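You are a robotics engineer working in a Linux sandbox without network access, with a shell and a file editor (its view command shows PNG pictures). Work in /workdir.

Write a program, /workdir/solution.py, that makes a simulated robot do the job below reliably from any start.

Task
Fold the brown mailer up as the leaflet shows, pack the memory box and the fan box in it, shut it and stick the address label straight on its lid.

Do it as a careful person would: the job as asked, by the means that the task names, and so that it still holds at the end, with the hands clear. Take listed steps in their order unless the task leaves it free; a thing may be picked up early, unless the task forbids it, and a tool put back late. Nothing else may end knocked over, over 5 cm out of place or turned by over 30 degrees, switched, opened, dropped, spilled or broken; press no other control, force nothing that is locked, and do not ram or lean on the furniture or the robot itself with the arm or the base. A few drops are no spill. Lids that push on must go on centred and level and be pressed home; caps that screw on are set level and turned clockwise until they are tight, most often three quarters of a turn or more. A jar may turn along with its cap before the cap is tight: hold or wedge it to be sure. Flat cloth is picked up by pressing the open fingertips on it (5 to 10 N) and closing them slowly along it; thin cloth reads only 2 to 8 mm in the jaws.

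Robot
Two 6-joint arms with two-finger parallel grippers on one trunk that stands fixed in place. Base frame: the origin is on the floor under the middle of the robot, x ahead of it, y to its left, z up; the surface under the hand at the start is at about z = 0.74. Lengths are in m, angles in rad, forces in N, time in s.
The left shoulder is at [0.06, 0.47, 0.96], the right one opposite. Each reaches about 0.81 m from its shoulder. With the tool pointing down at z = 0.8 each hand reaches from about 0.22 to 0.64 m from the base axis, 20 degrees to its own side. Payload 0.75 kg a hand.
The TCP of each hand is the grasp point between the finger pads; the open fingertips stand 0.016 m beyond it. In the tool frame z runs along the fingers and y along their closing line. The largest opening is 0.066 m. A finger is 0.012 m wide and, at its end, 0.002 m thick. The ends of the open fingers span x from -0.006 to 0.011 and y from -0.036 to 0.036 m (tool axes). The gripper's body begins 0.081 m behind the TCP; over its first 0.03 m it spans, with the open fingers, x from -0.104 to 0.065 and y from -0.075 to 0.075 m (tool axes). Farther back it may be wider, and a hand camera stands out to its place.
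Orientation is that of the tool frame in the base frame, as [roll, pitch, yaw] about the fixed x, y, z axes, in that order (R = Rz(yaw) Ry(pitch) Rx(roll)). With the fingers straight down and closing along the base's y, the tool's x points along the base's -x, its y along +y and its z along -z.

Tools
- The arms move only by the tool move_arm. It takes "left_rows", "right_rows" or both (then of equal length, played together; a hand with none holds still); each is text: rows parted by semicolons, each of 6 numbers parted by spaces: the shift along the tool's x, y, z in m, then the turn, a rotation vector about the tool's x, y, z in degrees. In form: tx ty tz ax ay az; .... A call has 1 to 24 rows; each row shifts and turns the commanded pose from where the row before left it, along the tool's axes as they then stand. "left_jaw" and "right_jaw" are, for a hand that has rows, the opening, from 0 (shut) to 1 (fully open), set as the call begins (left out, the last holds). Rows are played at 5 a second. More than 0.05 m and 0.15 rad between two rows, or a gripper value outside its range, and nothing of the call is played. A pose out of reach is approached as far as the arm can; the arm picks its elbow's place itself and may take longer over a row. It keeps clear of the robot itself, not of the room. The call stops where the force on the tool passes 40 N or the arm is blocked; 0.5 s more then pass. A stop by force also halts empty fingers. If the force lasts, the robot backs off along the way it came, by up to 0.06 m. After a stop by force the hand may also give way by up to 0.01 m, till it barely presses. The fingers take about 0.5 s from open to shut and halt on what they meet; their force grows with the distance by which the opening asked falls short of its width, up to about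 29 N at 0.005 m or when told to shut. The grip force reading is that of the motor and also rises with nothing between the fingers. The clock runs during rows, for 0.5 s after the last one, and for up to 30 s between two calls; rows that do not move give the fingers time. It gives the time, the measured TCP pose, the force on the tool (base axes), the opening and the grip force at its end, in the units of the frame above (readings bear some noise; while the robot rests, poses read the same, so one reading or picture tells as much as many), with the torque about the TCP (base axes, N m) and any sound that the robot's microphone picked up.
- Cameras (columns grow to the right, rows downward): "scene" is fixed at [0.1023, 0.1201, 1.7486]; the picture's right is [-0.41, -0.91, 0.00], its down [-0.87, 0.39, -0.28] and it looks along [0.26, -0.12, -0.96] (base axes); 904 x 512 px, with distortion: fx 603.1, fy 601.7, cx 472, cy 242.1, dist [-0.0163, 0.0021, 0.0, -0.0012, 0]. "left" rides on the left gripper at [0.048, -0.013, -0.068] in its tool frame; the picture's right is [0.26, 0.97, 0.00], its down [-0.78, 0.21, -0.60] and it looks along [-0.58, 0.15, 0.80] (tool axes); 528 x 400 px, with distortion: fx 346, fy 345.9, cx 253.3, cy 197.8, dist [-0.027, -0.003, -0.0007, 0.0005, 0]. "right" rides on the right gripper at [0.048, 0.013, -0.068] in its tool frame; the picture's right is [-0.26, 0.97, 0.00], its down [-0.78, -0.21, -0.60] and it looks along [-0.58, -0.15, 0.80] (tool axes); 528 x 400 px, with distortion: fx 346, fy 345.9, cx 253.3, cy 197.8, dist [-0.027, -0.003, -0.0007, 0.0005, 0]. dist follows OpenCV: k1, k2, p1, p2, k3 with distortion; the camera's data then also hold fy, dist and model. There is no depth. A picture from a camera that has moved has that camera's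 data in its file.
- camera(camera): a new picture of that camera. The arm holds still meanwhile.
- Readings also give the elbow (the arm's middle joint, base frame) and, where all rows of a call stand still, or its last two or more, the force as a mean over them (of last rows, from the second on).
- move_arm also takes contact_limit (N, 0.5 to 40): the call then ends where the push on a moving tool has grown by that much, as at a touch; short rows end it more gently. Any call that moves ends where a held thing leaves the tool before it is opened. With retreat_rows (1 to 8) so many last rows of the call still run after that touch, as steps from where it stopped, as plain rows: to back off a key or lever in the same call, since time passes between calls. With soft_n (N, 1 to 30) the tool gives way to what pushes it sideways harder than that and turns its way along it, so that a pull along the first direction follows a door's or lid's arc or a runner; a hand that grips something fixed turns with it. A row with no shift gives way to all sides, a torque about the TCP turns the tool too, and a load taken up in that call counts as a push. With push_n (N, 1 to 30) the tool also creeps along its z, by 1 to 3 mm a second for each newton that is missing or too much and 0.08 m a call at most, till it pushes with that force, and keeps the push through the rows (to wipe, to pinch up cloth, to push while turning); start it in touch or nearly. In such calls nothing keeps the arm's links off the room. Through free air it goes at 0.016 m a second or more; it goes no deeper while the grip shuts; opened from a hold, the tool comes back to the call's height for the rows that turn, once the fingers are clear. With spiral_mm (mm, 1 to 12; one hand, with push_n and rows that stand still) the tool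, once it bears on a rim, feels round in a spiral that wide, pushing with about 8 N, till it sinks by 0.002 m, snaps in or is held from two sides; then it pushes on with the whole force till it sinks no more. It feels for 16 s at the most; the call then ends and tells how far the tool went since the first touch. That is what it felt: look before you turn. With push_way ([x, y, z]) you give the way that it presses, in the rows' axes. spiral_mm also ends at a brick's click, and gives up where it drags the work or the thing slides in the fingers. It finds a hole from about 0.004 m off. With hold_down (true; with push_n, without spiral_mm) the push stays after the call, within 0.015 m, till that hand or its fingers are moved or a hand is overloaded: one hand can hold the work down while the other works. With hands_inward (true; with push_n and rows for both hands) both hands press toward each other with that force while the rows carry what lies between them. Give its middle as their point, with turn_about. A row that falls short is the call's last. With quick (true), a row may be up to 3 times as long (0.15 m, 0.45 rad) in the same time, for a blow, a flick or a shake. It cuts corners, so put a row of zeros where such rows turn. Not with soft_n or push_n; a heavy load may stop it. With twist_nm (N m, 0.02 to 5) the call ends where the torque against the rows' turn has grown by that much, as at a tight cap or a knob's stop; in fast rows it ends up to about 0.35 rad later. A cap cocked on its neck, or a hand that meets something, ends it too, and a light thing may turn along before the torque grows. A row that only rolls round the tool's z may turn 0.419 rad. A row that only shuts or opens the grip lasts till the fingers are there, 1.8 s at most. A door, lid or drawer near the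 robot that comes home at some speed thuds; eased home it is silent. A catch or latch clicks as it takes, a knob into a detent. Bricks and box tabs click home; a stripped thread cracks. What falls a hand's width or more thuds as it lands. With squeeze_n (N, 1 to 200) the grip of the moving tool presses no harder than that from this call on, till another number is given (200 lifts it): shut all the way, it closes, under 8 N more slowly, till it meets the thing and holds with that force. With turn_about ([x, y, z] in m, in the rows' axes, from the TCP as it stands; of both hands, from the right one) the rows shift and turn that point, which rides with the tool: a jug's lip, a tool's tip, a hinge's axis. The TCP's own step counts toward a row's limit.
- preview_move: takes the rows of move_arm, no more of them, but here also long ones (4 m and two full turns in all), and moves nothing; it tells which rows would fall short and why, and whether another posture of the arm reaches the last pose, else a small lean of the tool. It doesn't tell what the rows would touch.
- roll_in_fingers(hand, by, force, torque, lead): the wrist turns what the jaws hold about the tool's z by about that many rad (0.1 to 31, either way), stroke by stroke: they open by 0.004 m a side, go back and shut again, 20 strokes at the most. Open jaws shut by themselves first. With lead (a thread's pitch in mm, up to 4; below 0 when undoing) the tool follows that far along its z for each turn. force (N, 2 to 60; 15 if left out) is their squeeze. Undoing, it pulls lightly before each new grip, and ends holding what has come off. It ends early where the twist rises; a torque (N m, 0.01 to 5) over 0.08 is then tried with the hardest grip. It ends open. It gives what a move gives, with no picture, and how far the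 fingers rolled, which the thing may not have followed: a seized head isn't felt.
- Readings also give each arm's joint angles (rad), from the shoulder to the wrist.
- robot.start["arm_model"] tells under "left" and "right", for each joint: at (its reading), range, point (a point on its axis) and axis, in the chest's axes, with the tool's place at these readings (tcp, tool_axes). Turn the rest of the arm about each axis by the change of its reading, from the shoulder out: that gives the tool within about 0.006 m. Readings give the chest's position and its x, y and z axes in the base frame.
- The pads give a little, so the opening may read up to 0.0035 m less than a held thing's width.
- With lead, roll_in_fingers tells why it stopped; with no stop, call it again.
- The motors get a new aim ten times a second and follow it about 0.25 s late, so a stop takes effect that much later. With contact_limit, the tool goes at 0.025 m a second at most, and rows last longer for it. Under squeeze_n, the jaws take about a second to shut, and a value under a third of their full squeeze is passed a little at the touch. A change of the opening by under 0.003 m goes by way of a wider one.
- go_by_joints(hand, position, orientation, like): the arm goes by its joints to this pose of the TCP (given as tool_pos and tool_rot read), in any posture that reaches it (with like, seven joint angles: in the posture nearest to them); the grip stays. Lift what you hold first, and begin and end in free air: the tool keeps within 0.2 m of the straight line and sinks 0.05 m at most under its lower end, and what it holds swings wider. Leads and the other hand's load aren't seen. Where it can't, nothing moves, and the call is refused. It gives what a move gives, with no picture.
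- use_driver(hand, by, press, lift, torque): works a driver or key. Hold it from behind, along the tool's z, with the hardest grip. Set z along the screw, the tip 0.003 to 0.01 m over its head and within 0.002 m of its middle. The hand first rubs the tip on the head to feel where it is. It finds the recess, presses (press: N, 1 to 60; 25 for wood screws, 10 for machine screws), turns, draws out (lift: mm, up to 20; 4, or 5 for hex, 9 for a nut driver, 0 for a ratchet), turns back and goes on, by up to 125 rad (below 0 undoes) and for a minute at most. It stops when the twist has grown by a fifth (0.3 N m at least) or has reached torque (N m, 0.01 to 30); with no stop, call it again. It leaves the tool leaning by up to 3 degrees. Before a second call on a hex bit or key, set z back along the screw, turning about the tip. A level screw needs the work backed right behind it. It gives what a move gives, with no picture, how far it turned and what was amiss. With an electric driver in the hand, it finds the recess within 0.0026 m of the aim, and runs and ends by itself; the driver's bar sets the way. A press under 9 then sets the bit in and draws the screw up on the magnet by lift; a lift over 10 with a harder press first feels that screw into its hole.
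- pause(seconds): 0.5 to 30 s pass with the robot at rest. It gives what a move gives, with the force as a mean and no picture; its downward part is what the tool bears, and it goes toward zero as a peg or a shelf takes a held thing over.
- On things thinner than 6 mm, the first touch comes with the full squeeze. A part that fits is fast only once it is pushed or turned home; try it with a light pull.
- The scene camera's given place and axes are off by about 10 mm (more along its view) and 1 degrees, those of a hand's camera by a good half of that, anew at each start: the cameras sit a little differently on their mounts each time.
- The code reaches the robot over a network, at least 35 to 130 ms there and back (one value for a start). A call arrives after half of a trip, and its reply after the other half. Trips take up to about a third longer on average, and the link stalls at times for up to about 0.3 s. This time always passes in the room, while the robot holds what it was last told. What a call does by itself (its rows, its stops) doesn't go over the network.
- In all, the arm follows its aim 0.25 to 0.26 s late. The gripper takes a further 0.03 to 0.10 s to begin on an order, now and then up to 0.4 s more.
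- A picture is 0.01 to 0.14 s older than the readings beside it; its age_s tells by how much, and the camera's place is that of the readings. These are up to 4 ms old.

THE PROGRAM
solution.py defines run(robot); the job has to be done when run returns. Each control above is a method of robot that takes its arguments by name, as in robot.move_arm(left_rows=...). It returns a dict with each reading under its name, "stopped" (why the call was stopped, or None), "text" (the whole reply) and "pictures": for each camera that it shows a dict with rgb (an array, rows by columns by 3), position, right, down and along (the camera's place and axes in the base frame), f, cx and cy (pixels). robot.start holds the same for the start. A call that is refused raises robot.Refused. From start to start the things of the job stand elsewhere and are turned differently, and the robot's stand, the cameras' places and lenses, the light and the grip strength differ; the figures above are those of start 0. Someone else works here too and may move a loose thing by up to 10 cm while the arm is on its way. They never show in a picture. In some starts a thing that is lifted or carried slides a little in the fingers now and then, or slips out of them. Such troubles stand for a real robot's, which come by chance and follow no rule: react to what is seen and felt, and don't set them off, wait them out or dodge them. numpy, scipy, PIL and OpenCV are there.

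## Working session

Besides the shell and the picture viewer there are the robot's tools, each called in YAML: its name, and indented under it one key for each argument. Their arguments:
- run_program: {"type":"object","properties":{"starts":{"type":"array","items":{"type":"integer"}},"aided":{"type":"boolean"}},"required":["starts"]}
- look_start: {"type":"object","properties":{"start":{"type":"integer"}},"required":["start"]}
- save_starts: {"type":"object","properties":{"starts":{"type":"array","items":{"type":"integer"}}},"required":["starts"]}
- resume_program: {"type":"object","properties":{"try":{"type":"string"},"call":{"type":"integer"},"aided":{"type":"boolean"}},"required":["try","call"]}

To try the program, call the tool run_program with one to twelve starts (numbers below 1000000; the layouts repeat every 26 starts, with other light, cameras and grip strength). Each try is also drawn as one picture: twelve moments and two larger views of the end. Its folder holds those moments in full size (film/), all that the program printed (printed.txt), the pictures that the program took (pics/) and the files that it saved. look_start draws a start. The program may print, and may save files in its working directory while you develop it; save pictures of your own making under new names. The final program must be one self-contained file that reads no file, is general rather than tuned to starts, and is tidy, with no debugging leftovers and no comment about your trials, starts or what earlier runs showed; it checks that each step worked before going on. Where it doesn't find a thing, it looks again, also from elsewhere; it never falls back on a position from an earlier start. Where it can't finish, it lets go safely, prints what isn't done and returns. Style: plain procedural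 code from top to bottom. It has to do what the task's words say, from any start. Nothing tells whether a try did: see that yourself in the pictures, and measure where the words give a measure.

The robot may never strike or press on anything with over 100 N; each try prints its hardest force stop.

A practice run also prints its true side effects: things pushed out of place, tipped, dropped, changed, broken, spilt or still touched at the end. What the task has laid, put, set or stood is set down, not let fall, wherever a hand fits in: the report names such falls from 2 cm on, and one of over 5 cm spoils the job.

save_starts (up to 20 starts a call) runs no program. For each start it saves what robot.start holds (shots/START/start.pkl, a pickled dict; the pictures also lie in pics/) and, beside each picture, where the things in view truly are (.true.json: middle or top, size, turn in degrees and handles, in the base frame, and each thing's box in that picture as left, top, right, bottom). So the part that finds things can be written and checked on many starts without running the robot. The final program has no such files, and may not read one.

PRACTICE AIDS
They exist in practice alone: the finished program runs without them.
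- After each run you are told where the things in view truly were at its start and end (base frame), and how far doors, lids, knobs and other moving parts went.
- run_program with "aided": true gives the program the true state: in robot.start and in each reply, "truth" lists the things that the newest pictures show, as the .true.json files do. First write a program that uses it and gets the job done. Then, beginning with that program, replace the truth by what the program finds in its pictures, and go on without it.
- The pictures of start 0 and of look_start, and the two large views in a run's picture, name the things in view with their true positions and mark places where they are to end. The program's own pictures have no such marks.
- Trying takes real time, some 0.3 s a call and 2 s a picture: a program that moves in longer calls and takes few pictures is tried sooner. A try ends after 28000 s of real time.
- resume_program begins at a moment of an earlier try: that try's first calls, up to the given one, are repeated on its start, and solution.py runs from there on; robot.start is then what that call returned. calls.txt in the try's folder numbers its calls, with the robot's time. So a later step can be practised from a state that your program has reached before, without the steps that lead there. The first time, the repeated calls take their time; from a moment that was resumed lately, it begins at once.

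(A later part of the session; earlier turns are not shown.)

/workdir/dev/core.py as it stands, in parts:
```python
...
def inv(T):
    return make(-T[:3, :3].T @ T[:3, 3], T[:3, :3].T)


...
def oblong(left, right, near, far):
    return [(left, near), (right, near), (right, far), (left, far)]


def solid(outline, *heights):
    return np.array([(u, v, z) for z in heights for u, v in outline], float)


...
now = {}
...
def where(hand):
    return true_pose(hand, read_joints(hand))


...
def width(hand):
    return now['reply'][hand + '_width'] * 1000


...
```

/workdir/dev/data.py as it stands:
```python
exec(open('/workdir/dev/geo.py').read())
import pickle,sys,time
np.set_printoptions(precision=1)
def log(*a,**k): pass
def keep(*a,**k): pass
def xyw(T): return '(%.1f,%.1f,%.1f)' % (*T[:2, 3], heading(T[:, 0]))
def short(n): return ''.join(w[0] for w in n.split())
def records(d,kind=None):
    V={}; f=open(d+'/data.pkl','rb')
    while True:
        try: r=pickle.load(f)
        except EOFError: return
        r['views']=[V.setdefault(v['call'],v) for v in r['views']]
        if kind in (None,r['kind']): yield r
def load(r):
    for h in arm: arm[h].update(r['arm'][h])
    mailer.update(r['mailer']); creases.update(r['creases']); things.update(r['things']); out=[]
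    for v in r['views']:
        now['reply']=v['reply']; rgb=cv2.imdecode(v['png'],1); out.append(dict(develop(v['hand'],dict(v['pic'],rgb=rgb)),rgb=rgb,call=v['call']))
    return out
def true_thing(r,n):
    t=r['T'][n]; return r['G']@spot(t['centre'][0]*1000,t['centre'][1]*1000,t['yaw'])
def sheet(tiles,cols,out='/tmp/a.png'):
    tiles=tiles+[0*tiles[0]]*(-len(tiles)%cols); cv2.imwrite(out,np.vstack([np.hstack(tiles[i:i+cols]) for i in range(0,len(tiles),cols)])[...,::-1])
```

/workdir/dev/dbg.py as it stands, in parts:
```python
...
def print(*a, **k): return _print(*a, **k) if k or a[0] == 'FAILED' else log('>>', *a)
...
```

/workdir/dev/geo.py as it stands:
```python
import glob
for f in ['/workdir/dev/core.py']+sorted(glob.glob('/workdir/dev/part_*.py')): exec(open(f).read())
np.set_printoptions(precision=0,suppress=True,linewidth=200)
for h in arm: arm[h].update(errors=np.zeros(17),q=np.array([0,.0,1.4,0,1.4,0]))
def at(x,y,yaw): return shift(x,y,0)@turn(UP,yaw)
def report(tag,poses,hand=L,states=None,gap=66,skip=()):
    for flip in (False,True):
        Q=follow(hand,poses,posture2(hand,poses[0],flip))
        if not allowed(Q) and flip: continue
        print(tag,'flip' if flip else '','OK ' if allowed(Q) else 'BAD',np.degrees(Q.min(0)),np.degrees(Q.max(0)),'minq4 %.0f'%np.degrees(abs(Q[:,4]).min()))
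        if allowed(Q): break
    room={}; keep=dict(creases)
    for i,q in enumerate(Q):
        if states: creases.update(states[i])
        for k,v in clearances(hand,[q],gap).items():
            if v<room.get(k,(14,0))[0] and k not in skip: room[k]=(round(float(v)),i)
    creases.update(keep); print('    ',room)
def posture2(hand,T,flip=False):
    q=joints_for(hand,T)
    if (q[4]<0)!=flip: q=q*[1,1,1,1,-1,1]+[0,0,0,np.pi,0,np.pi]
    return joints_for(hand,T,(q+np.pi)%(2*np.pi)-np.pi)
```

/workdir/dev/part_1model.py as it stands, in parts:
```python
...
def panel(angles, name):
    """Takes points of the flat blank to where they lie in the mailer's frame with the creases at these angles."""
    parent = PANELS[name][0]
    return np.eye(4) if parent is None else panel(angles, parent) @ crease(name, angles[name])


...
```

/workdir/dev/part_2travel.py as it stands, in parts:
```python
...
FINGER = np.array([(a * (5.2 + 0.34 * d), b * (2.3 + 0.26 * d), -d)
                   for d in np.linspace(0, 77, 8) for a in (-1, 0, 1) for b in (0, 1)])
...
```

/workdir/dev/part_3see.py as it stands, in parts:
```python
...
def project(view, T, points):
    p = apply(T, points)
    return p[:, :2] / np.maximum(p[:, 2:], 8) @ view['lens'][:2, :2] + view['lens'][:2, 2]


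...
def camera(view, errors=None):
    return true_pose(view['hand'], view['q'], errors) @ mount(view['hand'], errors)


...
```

```bash
cd /workdir && cat > /tmp/q.py <<'E'
exec(open('/workdir/dev/data.py').read())
for d in ('059','060','061'):
    for r in records('/workdir/runs/%s_start43'%d,'track'):
        T=r['T']
        print(d,r['calls'],*['%s=%.1f@%d'%(n[13:],T[n]['now'],T[n]['at']) for n in T if any(k in n for k in('wing','tuck','back wall')) or n.endswith('lid')], 'est rw %.0f'%r['found'][2]['right wing'], *[n[:3]+xyw(inv(true_thing(r,'brown mailer'))@true_thing(r,n)) for n in('memory box','fan box')])
E
python3 /tmp/q.py; ls runs/061_start43 runs/061_start43/pics | head -40; cat dev/b; cat dev/part_2travel.py
```

```text
059 334 back wall=84.4@334 left lid wing=1.0@334 lid=-0.8@334 tuck flap=0.1@334 right lid wing=9.6@334 est rw 7 mem(-272.2,-111.2,-76.0) fan(-387.0,-135.0,87.0)
059 354 back wall=85.3@354 left lid wing=1.0@354 lid=-0.8@354 tuck flap=0.0@354 right lid wing=9.6@348 est rw 10 mem(-269.6,-112.3,-76.0) fan(-384.4,-136.0,87.0)
059 370 back wall=85.2@370 left lid wing=0.9@370 lid=-1.5@370 tuck flap=0.0@370 right lid wing=95.3@370 est rw 95 mem(-269.6,-112.3,-76.0) fan(-384.4,-136.0,87.0)
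059 388 back wall=85.2@388 left lid wing=0.9@388 lid=-0.9@388 tuck flap=0.0@388 right lid wing=95.2@388 est rw 96 mem(260.7,35.0,88.0) fan(377.6,26.2,-109.0)
059 478 back wall=91.1@478 left lid wing=3.5@472 lid=9.7@478 tuck flap=0.0@478 right lid wing=95.1@478 est rw 95 mem(0.0,0.0,-1.0) fan(0.9,-1.1,-2.0)
059 492 back wall=91.1@492 left lid wing=2.8@492 lid=8.4@492 tuck flap=0.0@492 right lid wing=95.0@492 est rw 96 mem(1.0,0.1,-1.0) fan(1.1,-0.9,-2.0)
059 508 back wall=91.1@508 left lid wing=3.5@508 lid=9.8@508 tuck flap=0.0@508 right lid wing=95.0@508 est rw 95 mem(1.0,-0.1,-0.0) fan(1.9,-1.2,-1.0)
059 523 back wall=91.1@517 left lid wing=3.3@523 lid=7.4@523 tuck flap=0.0@523 right lid wing=95.2@523 est rw 97 mem(2.0,0.2,-1.0) fan(2.1,-0.7,-2.0)
059 538 back wall=91.1@538 left lid wing=3.5@535 lid=9.8@538 tuck flap=0.0@538 right lid wing=95.7@538 est rw 95 mem(2.1,0.9,-0.0) fan(2.0,-0.1,-2.0)
059 553 back wall=91.1@547 left lid wing=3.4@553 lid=7.3@553 tuck flap=0.0@553 right lid wing=95.2@553 est rw 102 mem(2.0,0.2,-1.0) fan(3.1,-0.6,-2.0)
059 569 back wall=91.1@569 left lid wing=3.5@563 lid=9.7@569 tuck flap=0.0@569 right lid wing=95.4@569 est rw 97 mem(1.0,-0.1,-1.0) fan(2.0,-0.2,-2.0)
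059 584 back wall=91.1@584 left lid wing=3.4@584 lid=6.5@584 tuck flap=0.0@584 right lid wing=77.2@584 est rw 80 mem(1.0,-0.2,-0.0) fan(1.0,-0.2,-1.0)
060 470 back wall=85.2@470 left lid wing=0.9@470 lid=-1.0@470 tuck flap=0.0@470 right lid wing=95.2@470 est rw 96 mem(0.9,1.1,-1.0) fan(1.1,-0.9,-2.0)
060 493 back wall=84.8@493 left lid wing=92.5@493 lid=-1.5@493 tuck flap=0.0@493 right lid wing=95.1@493 est rw 95 mem(0.9,1.1,-0.0) fan(1.0,0.1,-1.0)
060 509 back wall=84.8@509 left lid wing=92.5@509 lid=-0.8@509 tuck flap=57.5@509 right lid wing=95.1@509 est rw 95 mem(0.9,1.1,-0.0) fan(1.0,0.1,-1.0)
060 537 back wall=86.0@537 left lid wing=92.3@537 lid=28.2@537 tuck flap=72.1@537 right lid wing=94.6@537 est rw 95 mem(0.9,1.1,-0.0) fan(1.1,-0.9,-1.0)
060 563 back wall=86.8@563 left lid wing=92.3@563 lid=28.3@563 tuck flap=72.7@563 right lid wing=93.8@563 est rw 95 mem(0.9,2.1,-2.0) fan(0.9,1.1,-3.0)
060 596 back wall=86.9@596 left lid wing=92.2@596 lid=28.9@596 tuck flap=72.6@596 right lid wing=94.4@596 est rw 95 mem(0.9,2.1,-1.0) fan(1.9,1.1,-2.0)
060 622 back wall=90.9@622 left lid wing=128.9@622 lid=11.0@622 tuck flap=107.7@622 right lid wing=88.8@622 est rw 95 mem(2.9,4.1,-2.0) fan(6.8,5.2,-3.0)
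060 640 back wall=89.9@640 left lid wing=92.1@640 lid=13.8@640 tuck flap=62.7@640 right lid wing=88.8@640 est rw 95 mem(0.2,31.3,-0.0) fan(3.5,28.6,-0.0)
060 653 back wall=89.8@653 left lid wing=92.0@653 lid=12.5@653 tuck flap=74.9@653 right lid wing=88.8@653 est rw 95 mem(-0.4,31.3,-0.0) fan(3.0,28.7,-0.0)
061 470 back wall=85.2@470 left lid wing=0.9@470 lid=-1.0@470 tuck flap=0.0@470 right lid wing=95.2@470 est rw 96 mem(0.9,1.1,-1.0) fan(1.1,-0.9,-2.0)
061 493 back wall=85.2@493 left lid wing=95.5@493 lid=-1.5@493 tuck flap=0.0@493 right lid wing=95.2@493 est rw 95 mem(1.0,0.1,-1.0) fan(1.1,-0.9,-2.0)
061 507 back wall=85.2@507 left lid wing=95.4@507 lid=-0.5@507 tuck flap=57.9@507 right lid wing=95.2@507 est rw 95 mem(-0.1,1.0,-0.0) fan(1.0,0.1,-1.0)
061 540 back wall=84.8@540 left lid wing=94.5@537 lid=-9.4@540 tuck flap=85.6@540 right lid wing=94.3@540 est rw 95 mem(16.2,15.2,4.0) fan(47.3,23.4,0.0)
061 557 back wall=84.9@557 left lid wing=93.8@557 lid=-9.0@557 tuck flap=84.9@557 right lid wing=93.5@557 est rw 95 mem(13.2,14.0,1.0) fan(36.4,14.2,-0.0)
061 570 back wall=84.9@570 left lid wing=93.8@570 lid=-9.0@570 tuck flap=84.9@570 right lid wing=93.5@570 est rw 95 mem(13.4,13.7,1.0) fan(36.5,14.6,-0.0)
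061 598 back wall=85.0@598 left lid wing=93.8@598 lid=-10.9@598 tuck flap=67.4@598 right lid wing=93.5@598 est rw 95 mem(14.2,14.1,1.0) fan(37.2,15.3,-0.0)
061 627 back wall=84.8@627 left lid wing=93.8@627 lid=-10.6@627 tuck flap=67.4@627 right lid wing=93.4@627 est rw 95 mem(14.3,13.1,1.0) fan(36.4,14.2,-0.0)
061 655 back wall=84.9@652 left lid wing=93.8@655 lid=-10.9@655 tuck flap=67.4@652 right lid wing=93.4@655 est rw 95 mem(14.1,13.4,1.0) fan(36.3,13.8,-0.0)
061 661 back wall=84.9@652 left lid wing=61.7@661 lid=-10.9@658 tuck flap=67.5@661 right lid wing=93.4@658 est rw 95 mem(13.3,32.7,1.0) fan(36.9,41.0,-0.0)
runs/061_start43:
calls.txt
data.pkl
film
film.png
log.txt
pics
printed.txt
solution.py
state_prelid.pkl

runs/061_start43/pics:
527_left.json
527_left.png
530_left.json
530_left.png
551_left.json
551_left.png
554_left.json
554_left.png
565_left.json
565_left.png
568_left.json
568_left.png
599_left.json
599_left.png
602_left.json
602_left.png
616_left.json
616_left.png
620_left.json
620_left.png
630_left.json
630_left.png
633_left.json
633_left.png
659_left.json
659_left.png
662_left.json
662_left.png
#!/bin/bash
# b <last step|-> [rundir:mark ...]: builds solution.py for practice
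cd /workdir; cat dev/core.py dev/part_*.py dev/dbg.py > solution.py; [ -f dev/extra.py ] && cat dev/extra.py >> solution.py; echo "LAST = '$1'" >> solution.py; shift
python3 - "$@" >> solution.py <<'P'
import sys,glob,base64,zlib,pickle,os
print('STATE = []')
for a in sys.argv[1:]:
    d,m=a.split(':'); f=sorted(glob.glob(f'runs/{d}/state_{m}.pkl'),key=len)[0]; b=open(f,'rb').read(); print('STATE.append(',base64.b64encode(zlib.compress(b)),')')
    ck=pickle.loads(b)[1]['clock']; rows=[l.split() for l in open(os.path.dirname(f)+'/calls.txt')]; rows=[r for r in rows if r[0].isdigit()]
    print(f,'clock',ck,min([r for r in rows if 'pause' in ' '.join(r)],key=lambda r:abs(float(r[1])-ck))[:3],file=sys.stderr)
P
python3 -c "import ast;ast.parse(open('solution.py').read())"; date +%T


# ---------------------------------------------------------------- keeping clear

def skin(*spans):
    grid = np.stack(np.meshgrid(*[np.linspace(a, b, (b - a) // 17 + 2) for a, b in spans]), -1).reshape(-1, 3)
    return grid[np.any([np.isin(grid[:, i], span) for i, span in enumerate(spans)], axis=0)]


FINGER = np.array([(a * (5.2 + 0.34 * d), b * (2.3 + 0.26 * d), -d)
                   for d in np.linspace(0, 77, 8) for a in (-1, 0, 1) for b in (0, 1)])
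HOUSING = np.vstack([skin((-18, 12), (-75, 75), (-127, -98)), skin((25, 62), (-31, 31), (-117, -83)),
                     skin((-119, -30), (-25, 25), (-157, -112)), skin((-33, 27), (-40, 40), (-240, -127))])
TUBE = solid(oblong(-22, 22, -25, 25), *range(-300, 1, 20))
PLATFORM_EDGE, PLATFORM_TOP = 175, 93


def arm_points(hand, q, gap):
    T = true_pose(hand, q)
    finger = FINGER + (0, gap / 2, 0)
    wrist = apply(T, (0, 0, -HAND - TIP[2, 3]))
    fore = about_z(SIDE[hand] * q[0]) @ about_y(q[1] + q[2])
    return np.vstack([apply(T, np.vstack([finger, finger * (1, -1, 1), HOUSING, arm[hand]['load']])), wrist + TUBE @ fore.T])


def hull(points):
    return np.unique(ConvexHull(points).equations.round(5), axis=0)


def outside(points, planes):
    """How far points lie outside a convex body."""
    return (planes[:, :3] @ points.T + planes[:, 3:]).max(0)


BODIES = {name: hull(slab) for name, slab in SLABS.items()}

# Until the leaflet is found, the hands keep out of all the room where it can stand; left of the table they stay high.
obstacles = {'leaflet': hull(np.r_[solid(oblong(460, 900, -420, 200), 0), solid(oblong(595, 900, -420, 200), 270)]),
             'beyond': hull(solid(oblong(380, 900, 600, 900), 0, 120))}


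def off_own_arm(hand, q, points):
    """How far a hand stays from its arm's base and upper link."""
    points = points[:-len(TUBE)] - SHOULDER[hand]
    link = (about_z(SIDE[hand] * q[0]) @ about_y(q[1]))[:, 2]
    return min(np.linalg.norm(points - np.outer(np.clip(points @ link, 0, 300), link), axis=1).min() - 60,
               np.linalg.norm(np.maximum(points, (-np.inf, -np.inf, 0)), axis=1).min() - 95)


def clearances(hand, joints, gap=66):
    """The room that is left between an arm at these joint angles and each thing around it."""
    shapes = [arm_points(hand, q, gap) for q in joints]
    points = np.vstack(shapes)
    other = cKDTree(arm_points(OTHER[hand], arm[OTHER[hand]]['q'], 66))
    room = {'table': points[:, 2].min(),
            'platform': np.hypot(np.maximum(points[:, 0] - PLATFORM_EDGE, 0),
                                 np.maximum(points[:, 2] - PLATFORM_TOP, 0)).min() - 12,
            'own arm': min(off_own_arm(hand, q, shape) for q, shape in zip(joints, shapes)),
            'other arm': other.query(points[::3], distance_upper_bound=70)[0].min() - 35}
    points = points[points[:, 2] < max(300, room['table'] + 1)]
    for name, planes in obstacles.items():
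        room[name] = outside(points, planes).min()
    for name, planes in BODIES.items():
        room[name] = outside(points, planes @ inv(placed(name))).min() + 1.5
    return room


def ease(hand, poses, gap=66, touched=()):
    """The least of all margins, in degrees or mm, with which a hand goes through these poses."""
    joints = follow(hand, poses, posture(hand, *poses))
    if slack(joints) < 0:
        return slack(joints) - 100
    rooms = clearances(hand, joints, gap)
    return min(slack(joints), 3 * rooms.pop('table') + 25, *(rooms[name] for name in rooms if name not in touched))


def span(first, last):
    return np.abs((last - first) * [4, 4, 3, 2, 2, 1]).max()


def squared(waypoints):
    """The same way, but the wrist bends through straight while the other joints stand still."""
    way = [waypoints[0]]
    for a, b in zip(waypoints, waypoints[1:]):
        if a[4] * b[4] < 0:
            straight = a + (b - a) * a[4] / (a[4] - b[4])
            way += [straight + np.eye(6)[4] * 0.2 * np.sign(q[4]) for q in (a, b)]
        if span(a, b) > 1e-3 or len(way) == 1:
            way.append(b)
    return way


def clear_way(hand, waypoints, margin):
    waypoints = squared(waypoints)
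    joints = np.vstack([np.linspace(a, b, int(span(a, b) / 0.1) + 2) for a, b in zip(waypoints, waypoints[1:])])
    return allowed(joints) and all(room >= margin[name] for part in (joints[::4], joints)
                                   for name, room in clearances(hand, part).items())


def ways_out(hand, q):
    """Chains of joint angles that lead from a pose back along the fingers, then up and toward the shoulder."""
    chains = []
    for back in (0, 70):
        P = true_pose(hand, q) @ shift(0, 0, -back)
        for height, draw in [(0, 0)] + [(h, d) for h in (70, 130, 200, 280, 340) for d in (0, 0.2, 0.4)]:
            if draw or height == 0 or height > P[2, 3]:
                over = make(draw * (SHOULDER[hand] - P[:3, 3]) * (1, 1, 0) + max(0, height - P[2, 3]) * UP) @ P
                chain = np.clip(follow(hand, [P, over], q), LOW + 0.05, HIGH - 0.05)
                if chain[:, 2].min() > min(q[2] - 0.03, 1):
                    chains.append([q, *chain])
    return chains


def find_way(hand, start, goal, wanted=18):
    margin = {name: min(wanted, room - 3) for name, room in clearances(hand, [start, goal]).items()}
    chains = ways_out(hand, start), ways_out(hand, goal)
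    is_clear = lru_cache(maxsize=None)(lambda end, i: clear_way(hand, chains[end][i], margin))
    ways = sorted(((a + b[::-1], i, j) for i, a in enumerate(chains[0]) for j, b in enumerate(chains[1])),
                  key=lambda way: sum(map(span, way[0], way[0][1:])))
    open_ways = []
    for way, i, j in ways:
        if is_clear(0, i) and is_clear(1, j):
            open_ways.append(way)
            if (len(open_ways) < 60 or len(open_ways) % 7 == 0) and clear_way(hand, way[2:4], margin):
                return way
    for way in open_ways[::5]:
        for lean in (-0.3, -0.7):
            high = [np.r_[q[0], lean, 1.7, q[3:]] for q in way[2:4]]
            if clear_way(hand, [way[2], *high, way[3]], margin):
                return way[:3] + high + way[3:]
    if wanted > 6:
        return find_way(hand, start, goal, 6)
    raise Failed('the %s hand finds no free way' % hand)


def travel(hand, T, jaw=None, ahead=()):
    """Brings a hand through free air to a pose, over or around what stands in the way."""
    if not arm[hand]['exact']:
        reset(hand)
    goal = posture(hand, T, *ahead)
    for _ in range(3):
        way = squared(find_way(hand, arm[hand]['q'], goal))
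        play({hand: np.array(way[1:])}, None if jaw is None else {hand: jaw}, {hand: 0 * UP})
        if span(arm[hand]['q'], goal) < 0.1:
            return
    raise Failed('the %s wrist does not turn over' % hand)


PARKED = {L: tool((320, 500, 230), 180), R: tool((310, -360, 200), 200)}


def park(hand):
    if span(arm[hand]['q'], posture(hand, PARKED[hand])) > 0.2:
        travel(hand, PARKED[hand])


def back_off(hand):
    """Lets go, and draws the fingers back as far as the arm allows."""
    arm[hand]['load'] = np.zeros((0, 3))
    for _ in range(2):
        with suppress(Failed):
            arm[hand]['q'] = np.clip(arm[hand]['q'], LOW + 0.02, HIGH - 0.02)
            move(hand, aim(hand), aim(hand), jaw=width(hand) + 18, press=0 * UP, squeeze_n=200)
            ways = [above(behind(aim(hand), back), up) for back, up in ((70, 10), (40, 30), (10, 50))]
            move(hand, max(ways, key=lambda T: min(ease(hand, [T], 66, PANELS), 3)), step=12)
            return
```

```bash
cd /workdir && cat dev/part_3see.py
```

```text
# ---------------------------------------------------------------- seeing

def project(view, T, points):
    p = apply(T, points)
    return p[:, :2] / np.maximum(p[:, 2:], 8) @ view['lens'][:2, :2] + view['lens'][:2, 2]


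def fill(image, pixels, value):
    cv2.fillConvexPoly(image, cv2.convexHull(np.int32(np.rint(16 * pixels))), value, shift=4)


def camera(view, errors=None):
    return true_pose(view['hand'], view['q'], errors) @ mount(view['hand'], errors)


def develop(hand, picture):
    """A picture as warmth (red over blue) and whiteness, both as logarithms, and where no arm hides it."""
    lens = np.array([[picture['f'], 0, picture['cx']], [0, picture['fy'], picture['cy']], [0, 0, 1]])
    rgb = cv2.undistort(np.float32(picture['rgb']), lens, np.array(picture['dist'], float))
    red, _, blue = cv2.split(np.log(cv2.GaussianBlur(rgb, (0, 0), 0.7) + 2))
    view = {'hand': hand, 'lens': lens, 'colour': np.dstack([red - blue, np.minimum(red, blue)]),
            'q': backward(hand, stated_pose(picture) @ inv(arm[hand]['mount']), read_joints(hand))}
    seen = np.ones(red.shape, np.uint8)
    for sign in (1, -1):
        fill(seen, project(view, inv(mount(hand)), (FINGER + (0, width(hand) / 2, 0)) * (1, sign, 1)), 0)
    other = apply(inv(camera(view)), arm_points(OTHER[hand], read_joints(OTHER[hand]), width(OTHER[hand])))
    for pixel, depth in zip(project(view, np.eye(4), other), other[:, 2]):
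        if depth > 30:
            cv2.circle(seen, (int(pixel[0]), int(pixel[1])), int(12 * lens[0, 0] / depth), 0, -1)
    margin = 21 if 'brown' in mailer else 41
    view['seen'] = np.float32(cv2.erode(seen, np.ones((margin, margin), np.uint8)))
    return view


TABLE_HALF = (255, 480)

# How things look from above: the height of their top, the likeness that counts as finding them,
# and patches with their warmth and whiteness over those of the table.
LOOKS = {
    'blank': (3, 0, [(outline, 0.5, 0) for *_, outline in PANELS.values()]),
    'table': (0, 0.35, [(oblong(-255, 255, -480, 480), -0.3, 0.4)]),
    'leaflet': (0, 0.3, [(oblong(-210, 210, 0, 70), 0, 0.4)]),
    'memory box': (17, 0.45, [(oblong(-70, 70, -10, 23), -1.4, -1.2), (oblong(-70, 70, -23, -10), 0, 0.3),
                              (oblong(-62, 26, 1, 12), -0.7, -0.4)]),
    'fan box': (22, 0.47, [(oblong(-47.5, -35, -26, 26), 1.8, -1.5), (oblong(-35, 47.5, -26, 26), 0.1, 0.6)]),
    'feeder': (75, 0.55, [(oblong(-38, 38, -57, 57), 0, 0.7), (oblong(-26, 26, -46, -24), 0, 0.3)]),
    'label': (0, 0.4, [(oblong(-38, 38, -57, 57), -0.5, 0.7), (oblong(-26, 26, -46, -24), -0.5, 0.3)])}


def contrast(colour, seen):
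    def blur(image):
        return cv2.GaussianBlur(image, (0, 0), 2.5)

    seen = np.dstack([seen, seen])
    return np.tanh((colour - blur(colour * seen) / (blur(seen) + 1e-4)) * np.float32([4, 6])) * seen


def match(views, name, near, reach, turns, cell):
    """Slides and turns a thing's look over the views, laid flat around a pose. Gives the likeness and the pose."""
    height, _, patches = LOOKS[name]
    r = int(max(np.hypot(*corner) for outline, *_ in patches for corner in outline) / cell) + 6
    n = r + int(reach / cell)
    drawing = np.zeros((10 * r + 5, 10 * r + 5, 2), np.float32)
    for outline, *colour in patches:
        fill(drawing, 5 * (np.array(outline) / cell + r) + 2, colour)
    drawing = cv2.resize(drawing, (2 * r + 1,) * 2, interpolation=cv2.INTER_AREA)
    drawing = contrast(drawing, np.ones_like(drawing[..., 0]))
    flat, count = 0, 0
    for view in views:
        warp = view['lens'] @ (inv(camera(view)) @ near @ shift(-n * cell, -n * cell, height))[:3, [0, 1, 3]]
        colour, seen = (cv2.warpPerspective(view[key], warp * (cell, cell, 1), (2 * n + 1,) * 2,
                                            flags=cv2.WARP_INVERSE_MAP + cv2.INTER_LINEAR) for key in ('colour', 'seen'))
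        seen = np.float32(seen > 0.99)
        flat, count = flat + contrast(colour, seen), count + seen
    flat /= np.maximum(count, 1)[..., None]
    found = []
    for angle in turns:
        turned = cv2.warpAffine(drawing, cv2.getRotationMatrix2D((r, r), -float(angle), 1), (2 * r + 1,) * 2)
        _, score, _, place = cv2.minMaxLoc(cv2.matchTemplate(flat, turned, cv2.TM_CCORR))
        found.append((score / np.linalg.norm(turned) / np.linalg.norm(drawing), *(np.array(place) + r - n) * cell, angle))
    score, *place = max(found)
    return score, near @ spot(*place)


def search(views, name, near, reach, swing=180):
    score, rough = match(views, name, near, reach, np.arange(-swing, swing + 1, 6), 3)
    return score, match(views, name, rough, 9, np.arange(-6, 6.1, 0.5), 1)[1]


def rim(outline):
    """Points along a panel's edges, with the way that leads out of it."""
    points = []
    for a, b in zip(solid(outline, 0), np.roll(solid(outline, 0), -1, 0)):
        points += [(a + t * unit(b - a), np.cross(unit(b - a), UP)) for t in np.arange(2, np.linalg.norm(b - a) - 1, 4)]
    return np.array([(p, out) for p, out in points if abs(p[0]) < 233 or not 18 < abs(p[1]) < 41]).transpose(1, 0, 2)


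RIMS = {name: rim(outline) for name, (*_, outline) in PANELS.items()}
BLANK = np.vstack([points[::3] for points, _ in RIMS.values()])


def silhouette(view, T, angles):
    mask = np.zeros_like(view['seen'])
    for name in PANELS:
        fill(mask, project(view, T @ panel(angles, name), SLABS[name]), 1)
    return mask


def sample(image, pixels, order=1):
    return map_coordinates(image, [pixels[..., 1], pixels[..., 0]], order=order)


def edges(view, T, angles, reach):
    """Pairs points on the outline of the mailer, at T in the camera's frame, with the strongest edge of card nearby."""
    mask, pairs = silhouette(view, T, angles), []
    steps = np.arange(-reach - 1.5, reach + 1.6, 0.25)
    view['sought'] = 0
    for name, (points, out) in RIMS.items():
        P = T @ panel(angles, name)
        across = (project(view, P, points + np.cross(UP, out)) - project(view, P, points)) @ [[0, -1], [1, 0]]
        across /= np.linalg.norm(across, axis=1)[:, None] + 1e-9
        across, points = np.r_[across, -across], np.r_[points, points]
        upper = ((project(view, P, points + UP) - project(view, P, points)) * across).sum(1) > 0
        points = points + 3 * UP * upper[:, None]
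        pixels = project(view, P, points)[:, None]
        free = ((sample(mask, pixels + across[:, None] * [[2.5], [5]], 0).max(1) == 0)
                & (sample(view['seen'], pixels + across[:, None] * steps[[0, -1], None], 0).min(1) > 0))
        points, across = points[free], across[free]
        lines = pixels[free] + across[:, None] * steps[:, None]
        warmth = sample(view['colour'][..., 0], lines)
        drop = warmth[:, :-12] - warmth[:, 12:] + warmth[:, 3:-9] - warmth[:, 9:-3]
        good = drop.max(1) > 0.2
        pairs.append((name, points[good], across[good], lines[good, 6 + drop[good].argmax(1)]))
        view['sought'] += len(points)
    return pairs


def misfit(view, T, angles, pairs):
    return np.concatenate([((project(view, T @ panel(angles, name), points) - found) * across).sum(1)
                           for name, points, across, found in pairs])


# ---------------------------------------------------------------- choosing where to look from

dice = np.random.default_rng(0)


def gaze(hand, eye, ray, roll):
    """The hand's pose with its camera at eye and the ray in the part of the picture that the fingers leave free."""
    C = tool(eye, roll, np.degrees(np.arccos(-unit(ray)[2])), heading(ray))
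    return C @ turn((1, 0, 0), -8) @ turn((0, 1, 0), 3 * SIDE[hand]) @ inv(mount(hand))


def in_sight(hand, T, points):
    p = apply(inv(T @ mount(hand)), points)
    x, y = (p[:, :2] / np.maximum(p[:, 2:], 1)).T
    return np.mean((np.abs(x) < 0.7) & (np.abs(y) < 0.54) & ((y < -0.22 - 0.25 * SIDE[hand] * x) | (np.abs(x) < 0.27)))


def viewpoints(hand, points, distances, tilt, count):
    """Poses in free air, with their joint angles, from which most of the points can be seen."""
    target, found = (points.min(0) + points.max(0)) / 2, []
    lean, toward = tilt * dice.random(30000) ** 0.6, dice.uniform(0, 360, 30000)
    eyes = target + np.c_[sin(lean) * cos(toward), sin(lean) * sin(toward), cos(lean)] * dice.uniform(*distances, (30000, 1))
    for eye in eyes[np.linalg.norm(eyes - SHOULDER[hand], axis=1) < 660][:3000]:
        T = gaze(hand, eye, target - eye, dice.uniform(0, 360))
        q = joints_for(hand, T, np.array([0, 0, 1.4, 0, 1.4, 0]))
        if slack(q[None]) > 10 and q[4] > 0.3 and q[2] < 2.55 and T[2, 3] > 120:
            found.append((in_sight(hand, T, points) + 0.2 * dice.random(), T, q))
            if len(found) == 4 * count:
                break
    found.sort(key=lambda entry: -entry[0])
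    return list(islice(((T, q) for _, T, q in found if min(clearances(hand, [q]).values()) > 30), count))


def picture(hand):
    wait(0.5)
    return develop(hand, now['robot'].camera(camera=hand)['pictures'][hand])


def view_from(hand, T):
    with suppress(Failed):
        travel(hand, T, 66)
    return picture(hand)


def view_of(hand, points, distances, tilt):
    for lean in (0, 15, 30, 45):
        options = viewpoints(hand, points, np.add(distances, (0, 2 * lean)), tilt + lean, 10)
        if options:
            return view_from(hand, min(options, key=lambda option: span(option[1], arm[hand]['q']))[0])
    raise Failed('the %s hand finds no place to look from' % hand)


# ---------------------------------------------------------------- following the mailer

BROWN = np.float32([1, 0.15])


def shrunk(view):
    """A view at a third of its size, with how much each pixel speaks for card. Brown beyond the table counts little."""
    card = np.clip((view['colour'] @ BROWN - mailer['brown'] + 0.16) / 0.07, -1, 1) * view['seen']
    card, seen = (cv2.blur(image, (3, 3))[::3, ::3].copy() for image in (card, view['seen']))
    lens, C = view['lens'] / [[3], [3], [1]], inv(things['table']) @ camera(view)
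    rays = np.dstack([*np.indices(card.shape)[::-1], np.ones_like(card)]) @ (C[:3, :3] @ np.linalg.inv(lens)).T
    hits = C[:2, 3] + C[2, 3] * rays[..., :2] / np.maximum(-rays[..., 2:], 0.01)
    card[(card > 0) & np.any(np.abs(hits) > TABLE_HALF, axis=2)] *= 0.15
    return {'card': card, 'seen': seen, 'lens': lens, 'inverse': inv(camera(view))}


def swaying():
    """The creases that give at a touch."""
    return ('lid',) if creases['left outer'] > 80 else ('back', 'front')


def state_of(x):
    return mailer['pose'] @ spot(*x[:3]), {name: creases[name] + change for name, change in zip(PANELS, x[3:])}


def changes(loose):
    return np.eye(3 + len(PANELS))[[0, 1, 2] + [3 + list(PANELS).index(name) for name in loose]] * np.r_[
        1, 1, 0.5, np.full(len(PANELS), 1.5)]


def rough_fit(views, loose, starts):
    """The change of the mailer's place and loose creases with which it covers the most card in the views."""
    views, moves = [shrunk(view) for view in views], changes(dict.fromkeys([*loose, *swaying()]))
    reluctance = np.array([0.3 if name in loose else 4 for name in PANELS])

    @lru_cache(maxsize=None)
    def overlap(*x):
        M, angles = state_of(x)
        return sum(np.vdot(silhouette(view, view['inverse'] @ M, angles), view['card'])
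                   for view in views) - reluctance @ np.abs(x[3:])

    def best(options):
        return max(options, key=lambda x: overlap(*x))

    def scan(x):
        for name, change in zip(loose, moves[3:]):
            options = [x + change * k for k in range(-96, 97, 6)]
            x = best([x] + [option for option in options if -30 < state_of(option)[1][name] < 125])
        return x

    def climb(x):
        for step in (24, 12, 6, 3):
            for _ in range(8):
                last = x
                for change in step * moves:
                    x = best([x, x + change, x - change])
                if x is last:
                    break
        return x

    return climb(scan(best([climb(scan(starts[0])), *map(climb, starts)])))


def track(views, loose, far=False):
    """Fits the mailer to the views; gives the share of its outline that agrees with them, its pose and its angles."""
    starts = [np.zeros(3 + len(PANELS))]
    starts += [np.r_[dice.uniform(-90, 90, 2), yaw, np.zeros(len(PANELS))] for yaw in range(-180, 180, 30) if far]
    x = rough_fit(views, loose, starts)
    spread = np.r_[300, 300, 300, [8 if name in loose else 2 if name in (*swaying(), 'back') else 0.4 for name in PANELS]]
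    first, inverses = x, [inv(camera(view)) for view in views]

    def misses(x):
        M, angles = state_of(x)
        return np.concatenate([misfit(view, C @ M, angles, found) for view, C, found in zip(views, inverses, pairs)])

    def residuals(x):
        miss = misses(x)
        return np.r_[miss / (1 + (6 * miss / reach) ** 2) ** 0.25, (x - first) / spread]

    for reach in (9, 7, 5, 3, 2):
        M, angles = state_of(x)
        pairs = [edges(view, C @ M, angles, reach) for view, C in zip(views, inverses)]
        x = least_squares(residuals, x, max_nfev=5).x
    return np.sum(np.abs(misses(x)) < 1.5) / (30 + sum(view['sought'] for view in views)), *state_of(x)


def telling_views(loose):
    """Two poses, well apart, from which changes of the mailer's place and loose creases alter its outline most."""
    points = np.vstack([apply(placed(name), SLABS[name]) for name in PANELS])
    distance = 150 + 0.45 * np.linalg.norm(np.ptp(points, axis=0))
    options, gains, rays = viewpoints(L, points, (distance - 80, distance + 20), 45, 30), [], []
    if len(options) < 2:
        raise Failed('there is no place to look at the mailer from')
    for T, _ in options:
        masks = [silhouette(mailer['frame'], inv(T @ mount(L)) @ M, angles) * mailer['frame']['seen']
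                 for M, angles in map(state_of, [np.zeros(3 + len(PANELS)), *(6 * changes(loose)), *(-40 * changes(loose)[3:])])]
        gains.append(np.array([np.abs(mask - masks[0]).sum() for mask in masks[1:]]))
        rays.append((T @ mount(L))[:3, 2])

    def worth(pair):
        i, j = pair
        way = span(arm[L]['q'], options[i][1]) + span(options[i][1], options[j][1])
        return np.log(gains[i] + gains[j] + 8).sum() + 3 * min(np.linalg.norm(rays[i] - rays[j]), 0.7) - 0.12 * way

    return [options[i][0] for i in max(permutations(range(len(options)), 2), key=worth)]


def look(*loose):
    """Brings the mailer's pose and creases up to date; the loose ones may be anywhere."""
    views = []
    for enough in (0.72, 0.62, 0.52, 0.42):
        views = views[-2:] + [view_from(L, T) for T in telling_views(loose)]
        agreement, pose, angles = track(views, loose, len(views) > 2)
        if agreement > enough:
            mailer['pose'] = pose
            creases.update({name: angles[name] for name in (*loose, *swaying(), 'back')})
            return
        loose = list(dict.fromkeys([*loose, *swaying()]))
    raise Failed('the mailer is not seen')


@contextmanager
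def attempt(*loose):
    """One try at something. If it goes wrong the hands back off. A look then tells what became of the named panels."""
    now['tries'] -= 1
    if now['tries'] < 0:
        raise Failed('it did not work in several tries')
    try:
        yield
    except Failed as trouble:
        print('Trying again:', trouble)
        back_off(L)
        if 'holding' not in now:
            back_off(R)
    if loose:
        look(*[name for name in loose if name != 'floor'])
```

```bash
cd /workdir && cat dev/part_4find.py; cat /tmp/fix.py; cat dev/tv.py
```

```text
# ---------------------------------------------------------------- learning the arms' errors on the flat blank

SPREAD = np.array([5] * 3 + [0.01] * 3 + [0.04] * 6 + [4] * 3 + [0.005] * 2)


def sight(view):
    """Finds the camera's pose over the blank from one picture, with weights that tell how sure it is."""
    def moved(x):
        return make(C[:3, 3] + x[:3], spin(x[3:] / 200) @ C[:3, :3])

    C = inv(match([view], 'blank', mailer['pose'], 90, np.arange(-12, 13, 3), 6)[1]) @ camera(view)
    for reach in (20, 16, 12, 7, 4, 3, 2):
        pairs = edges(view, inv(C), FLAT, reach)
        fit = least_squares(lambda x: np.r_[misfit(view, inv(moved(x)), FLAT, pairs), x * reach / 90], np.zeros(6),
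                            loss='soft_l1', f_scale=reach / 8, max_nfev=12)
        C = moved(fit.x)
    doubt = 4 * np.linalg.inv(fit.jac.T @ fit.jac) + 0.04 * np.eye(6)
    view.update(over=C, weights=np.linalg.cholesky(np.linalg.inv(doubt)).T)
    log('%d/%d' % (np.sum(np.abs(fit.fun) < 1), view['sought']), end=' '); keep('sight', [view])
    return np.sum(np.abs(fit.fun) < 1) > max(70, 0.6 * view['sought'])


def fit_errors(views):
    """Takes on the arms' errors and the blank's pose that agree best with the sightings; tells how far each is off."""
    def residuals(x):
        errors, M = {L: x[3:20] * SPREAD, R: x[20:] * SPREAD}, inv(mailer['pose'] @ spot(*x[:3]))
        parts = [x[:3] / 200, x[3:]]
        for view in views:
            C = M @ camera(view, errors[view['hand']])
            parts.append(view['weights'] @ np.r_[(C - view['over'])[:3, 3], 200 * spin_of(C @ inv(view['over']))])
        return np.concatenate(parts)

    fit = least_squares(residuals, np.r_[0, 0, 0, arm[L]['errors'] / SPREAD, arm[R]['errors'] / SPREAD], max_nfev=12)
    arm[L]['errors'], arm[R]['errors'] = fit.x[3:20] * SPREAD, fit.x[20:] * SPREAD
    mailer['pose'] = mailer['pose'] @ spot(*fit.x[:3])
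    return np.linalg.norm(fit.fun[37:].reshape(-1, 6), axis=1)


def varied_views(hand, count):
    """Poses that show much of the blank, with the joints as unlike as can be; the steepest view comes first."""
    options = viewpoints(hand, apply(mailer['pose'], np.vstack(list(SLABS.values()))), (330, 500 if hand == L else 680), 55, 90)
    if not options:
        raise Failed('the %s hand finds no place to look at the blank from' % hand)
    joints = np.array([q for _, q in options]) * (2, 2, 2, 1.5, 1.5, 0.7)
    chosen = [np.argmin([(T @ mount(hand))[2, 2] for T, _ in options])]
    while len(chosen) < count:
        chosen.append(np.linalg.norm(joints[:, None] - joints[chosen], axis=2).min(1).argmax())
    return [options[i][0] for i in chosen[:1] + sorted(chosen[1:], key=lambda i: joints[i, 5])]


def area(x, y, half):
    return solid([(x + a, y + b) for a in np.linspace(-half, half, 5) for b in np.linspace(-half, half, 5)], 0)


def find_blank():
    views = []
    for x, y in ((430, 320), (430, 200), (430, 450), (540, 320), (330, 320), (430, 60)):
        views.append(view_of(L, area(x, y, 260), (470, 540), 15))
        for chosen in (views[-1:], views):
            mailer['pose'] = match(chosen, 'blank', spot(420, 300, 0), 300, np.arange(0, 360, 4), 8)[1]
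            if sight(views[-1]):
                fit_errors(views[-1:])
                return
    raise Failed('the blank is not seen')


def calibrate():
    for _ in range(3):
        park(R)
        find_blank()
        views = []
        for hand in (L, R):
            park(OTHER[hand])
            for T in varied_views(hand, 10):
                view = view_from(hand, T)
                if sight(view):
                    views.append(view)
                    if sum(view['hand'] == hand for view in views) < 3:
                        fit_errors(views)
        while min(sum(view['hand'] == hand for view in views) for hand in arm) >= 7:
            off = fit_errors(views)
            log('  off', off)
            if off.max() < 7:
                return views
            views.pop(off.argmax())
    raise Failed('the pictures of the blank do not agree')


# ---------------------------------------------------------------- finding the other things

BOXES = ('memory box', 'fan box')
SHAPES = {'memory box': skin((-70, 70), (-23, 23), (0, 17)),
          'fan box': skin((-48, 48), (-26, 26), (0, 22)),
          'feeder': skin((-60, 60), (-33, 85), (0, 75)),
          'leaflet': np.r_[solid(oblong(-210, 210, 0, 195), 0), solid(oblong(-210, 210, 130, 195), 265)]}
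things = {}


def note(name, pose):
    things[name] = pose
    obstacles[name] = hull(apply(pose, SHAPES[name]))


def find_leaflet(views):
    """The leaflet's foot gives its distance and turn; its leaning sheet, how far it reaches to the sides."""
    _, foot = match(views, 'leaflet', spot(540, -110, -90), 105, np.arange(-15, 15.1, 1.5), 3)
    score, sheet = match(views, 'leaflet', foot @ turn((1, 0, 0), 62), 120, [0], 3)
    return score, foot @ shift((inv(foot) @ sheet)[0, 3], 0, 0)


def survey(*names):
    """Looks over the table until all these things are found."""
    names = list(names)
    for hand, places in ((R, [(470, 60), (450, -90), (420, -240)]), (L, [(440, 100), (430, 260), (400, 450)]),
                         (R, [(330, 0), (540, -60), (330, -220), (500, -340)])):
        park(OTHER[hand])
        views = [view_of(hand, area(x, y, 170), (380, 450), 15) for x, y in places]
        for name in names[:]:
            score, pose = find_leaflet(views) if name == 'leaflet' else search(views, name, spot(430, places[1][1], 0), 360)
            seen_thing(name, score, pose, views)
            if score > LOOKS[name][1]:
                note(name, pose)
                names.remove(name)
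        if not names:
            return
    raise Failed('not found: ' + ', '.join(names))


def locate(hand, name):
    """Looks straight down on a thing; tells whether it still lies where it was thought to."""
    park(OTHER[hand])
    before = things[name]
    view = view_of(hand, apply(before, 1.3 * SHAPES[name]), (230, 280), 8)
    score, pose = search([view], name, before, 40, 30)
    seen_thing(name, score, pose, [view])
    if score > LOOKS[name][1]:
        note(name, pose)
        return apart(before, pose) < 25
    survey(name)
    return False


def find_mailer():
    views = calibrate()
    score, things['table'] = match(views, 'table', spot(500, 160, 0), 140, np.arange(-6, 7), 5)
    log('table %.2f' % score, xyw(things['table']))
    if score < LOOKS['table'][1]:
        raise Failed('the edges of the table are not seen')
    obstacles['beyond'] = hull(apply(things['table'], solid(oblong(-80, 300, 545, 800), 0, 125)))
    inside = silhouette(views[0], inv(views[0]['over']), FLAT) * views[0]['seen'] > 0
    mailer['brown'] = np.median(views[0]['colour'][inside] @ BROWN)
    mailer['frame'] = shrunk(views[3])


def find_things():
    survey(*SHAPES)
if 'warmth' in r['mailer']:
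    mailer['brown']=np.float32(mailer['warmth']+.15*(4.3 if mailer['warmth']>.5 else 4.7))
    for k in creases:
        if abs(creases[k])<10: creases[k]=0
    for s_ in SIDE:
        for w_,e_ in (('front',-7),('back',-18)):
            if creases[w_]>70 and creases[s_+' '+w_+' ear']<10: creases[s_+' '+w_+' ear']=e_
    if creases['left top']>60: creases.update({'left outer':50,'left top':35,'left inner':65})
# tv.py dir:call ... : draws the tracker's fit
import sys,glob; sys.path.insert(0,'/workdir/dev')
from data import *
tiles=[]
for a in sys.argv[1:]:
    d,c=a.split(':')
    for r in records(glob.glob('/workdir/runs/'+d)[0],'track'):
        if r['calls']!=int(c): continue
        views=load(r); TA=r['TA']; exec(open('/tmp/fix.py').read()); s,P,A=track(views,r['loose']); print(s)
        for v in views:
            im=cv2.undistort(v['rgb'],v['lens'],np.array([-0.027,-0.003,-0.0007,0.0005,0])); im=np.uint8(im*(.6+.4*v['seen'][...,None]))
            for n in PANELS: cv2.polylines(im,[np.int32(16*project(v,inv(camera(v))@P@panel(A,n),solid(PANELS[n][3],1.5)))],True,(0,255,0) if n in r['loose'] else (0,90,255),1,shift=4)
            tiles.append(im)
sheet(tiles,2)
```

```bash
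cd /workdir && cat > /tmp/q.py <<'E'
exec(open('/workdir/dev/data.py').read())
tiles=[]
for d,cs in (('061',(507,598)),('060',(537,))):
  for r in records('/workdir/runs/%s_start43'%d,'track'):
    if r['calls'] not in cs: continue
    views=load(r); s,P,A=r['found']
    for v,raw in zip(views,r['views']):
        now['reply']=raw['reply']
        im=cv2.undistort(v['rgb'],v['lens'],np.array([-0.027,-0.003,-0.0007,0.0005,0])); K=4
        im=cv2.resize(im,None,fx=K,fy=K,interpolation=cv2.INTER_CUBIC)
        C=inv(camera(v)); T=where(R)
        px=lambda M,p: (project(v,C@M,p)+.5)*K-.5
        cv2.polylines(im,[np.int32(px(P@panel(A,'right top'),solid(oblong(159.8,169.6,-54,54),0)))],True,(0,90,255),1)
        for sg in (1,-1):
            for p in px(T,(FINGER+(0,width(R)/2,0))*(1,sg,1)): cv2.circle(im,tuple(map(int,p)),2,(0,255,0),-1)
        c=px(T,[(0,0,0)])[0].astype(int); im=np.pad(im,((400,400),(400,400),(0,0)))
        tiles.append(im[c[1]+200:c[1]+600,c[0]+160:c[0]+640]); print(d,r['calls'],(inv(P)@T)[:3,3],(inv(P)@camera(v))[:3,3])
sheet(tiles,3)
E
python3 /tmp/q.py
```

```text
061 507 [ 77.4 -11.2  73.2] [ 20.   23.7 342.1]
061 507 [ 77.4 -11.2  73.2] [-43.6   6.1 355.3]
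061 598 [ 80.5 -14.1 114.6] [-116.2  -66.   255.1]
061 598 [ 80.5 -14.1 115.4] [ -24.5 -163.6  234.7]
060 537 [84.  -9.3 71.6] [-130.2   29.5  351.5]
060 537 [84.1 -9.4 71.6] [-46.2 148.  317.4]
```

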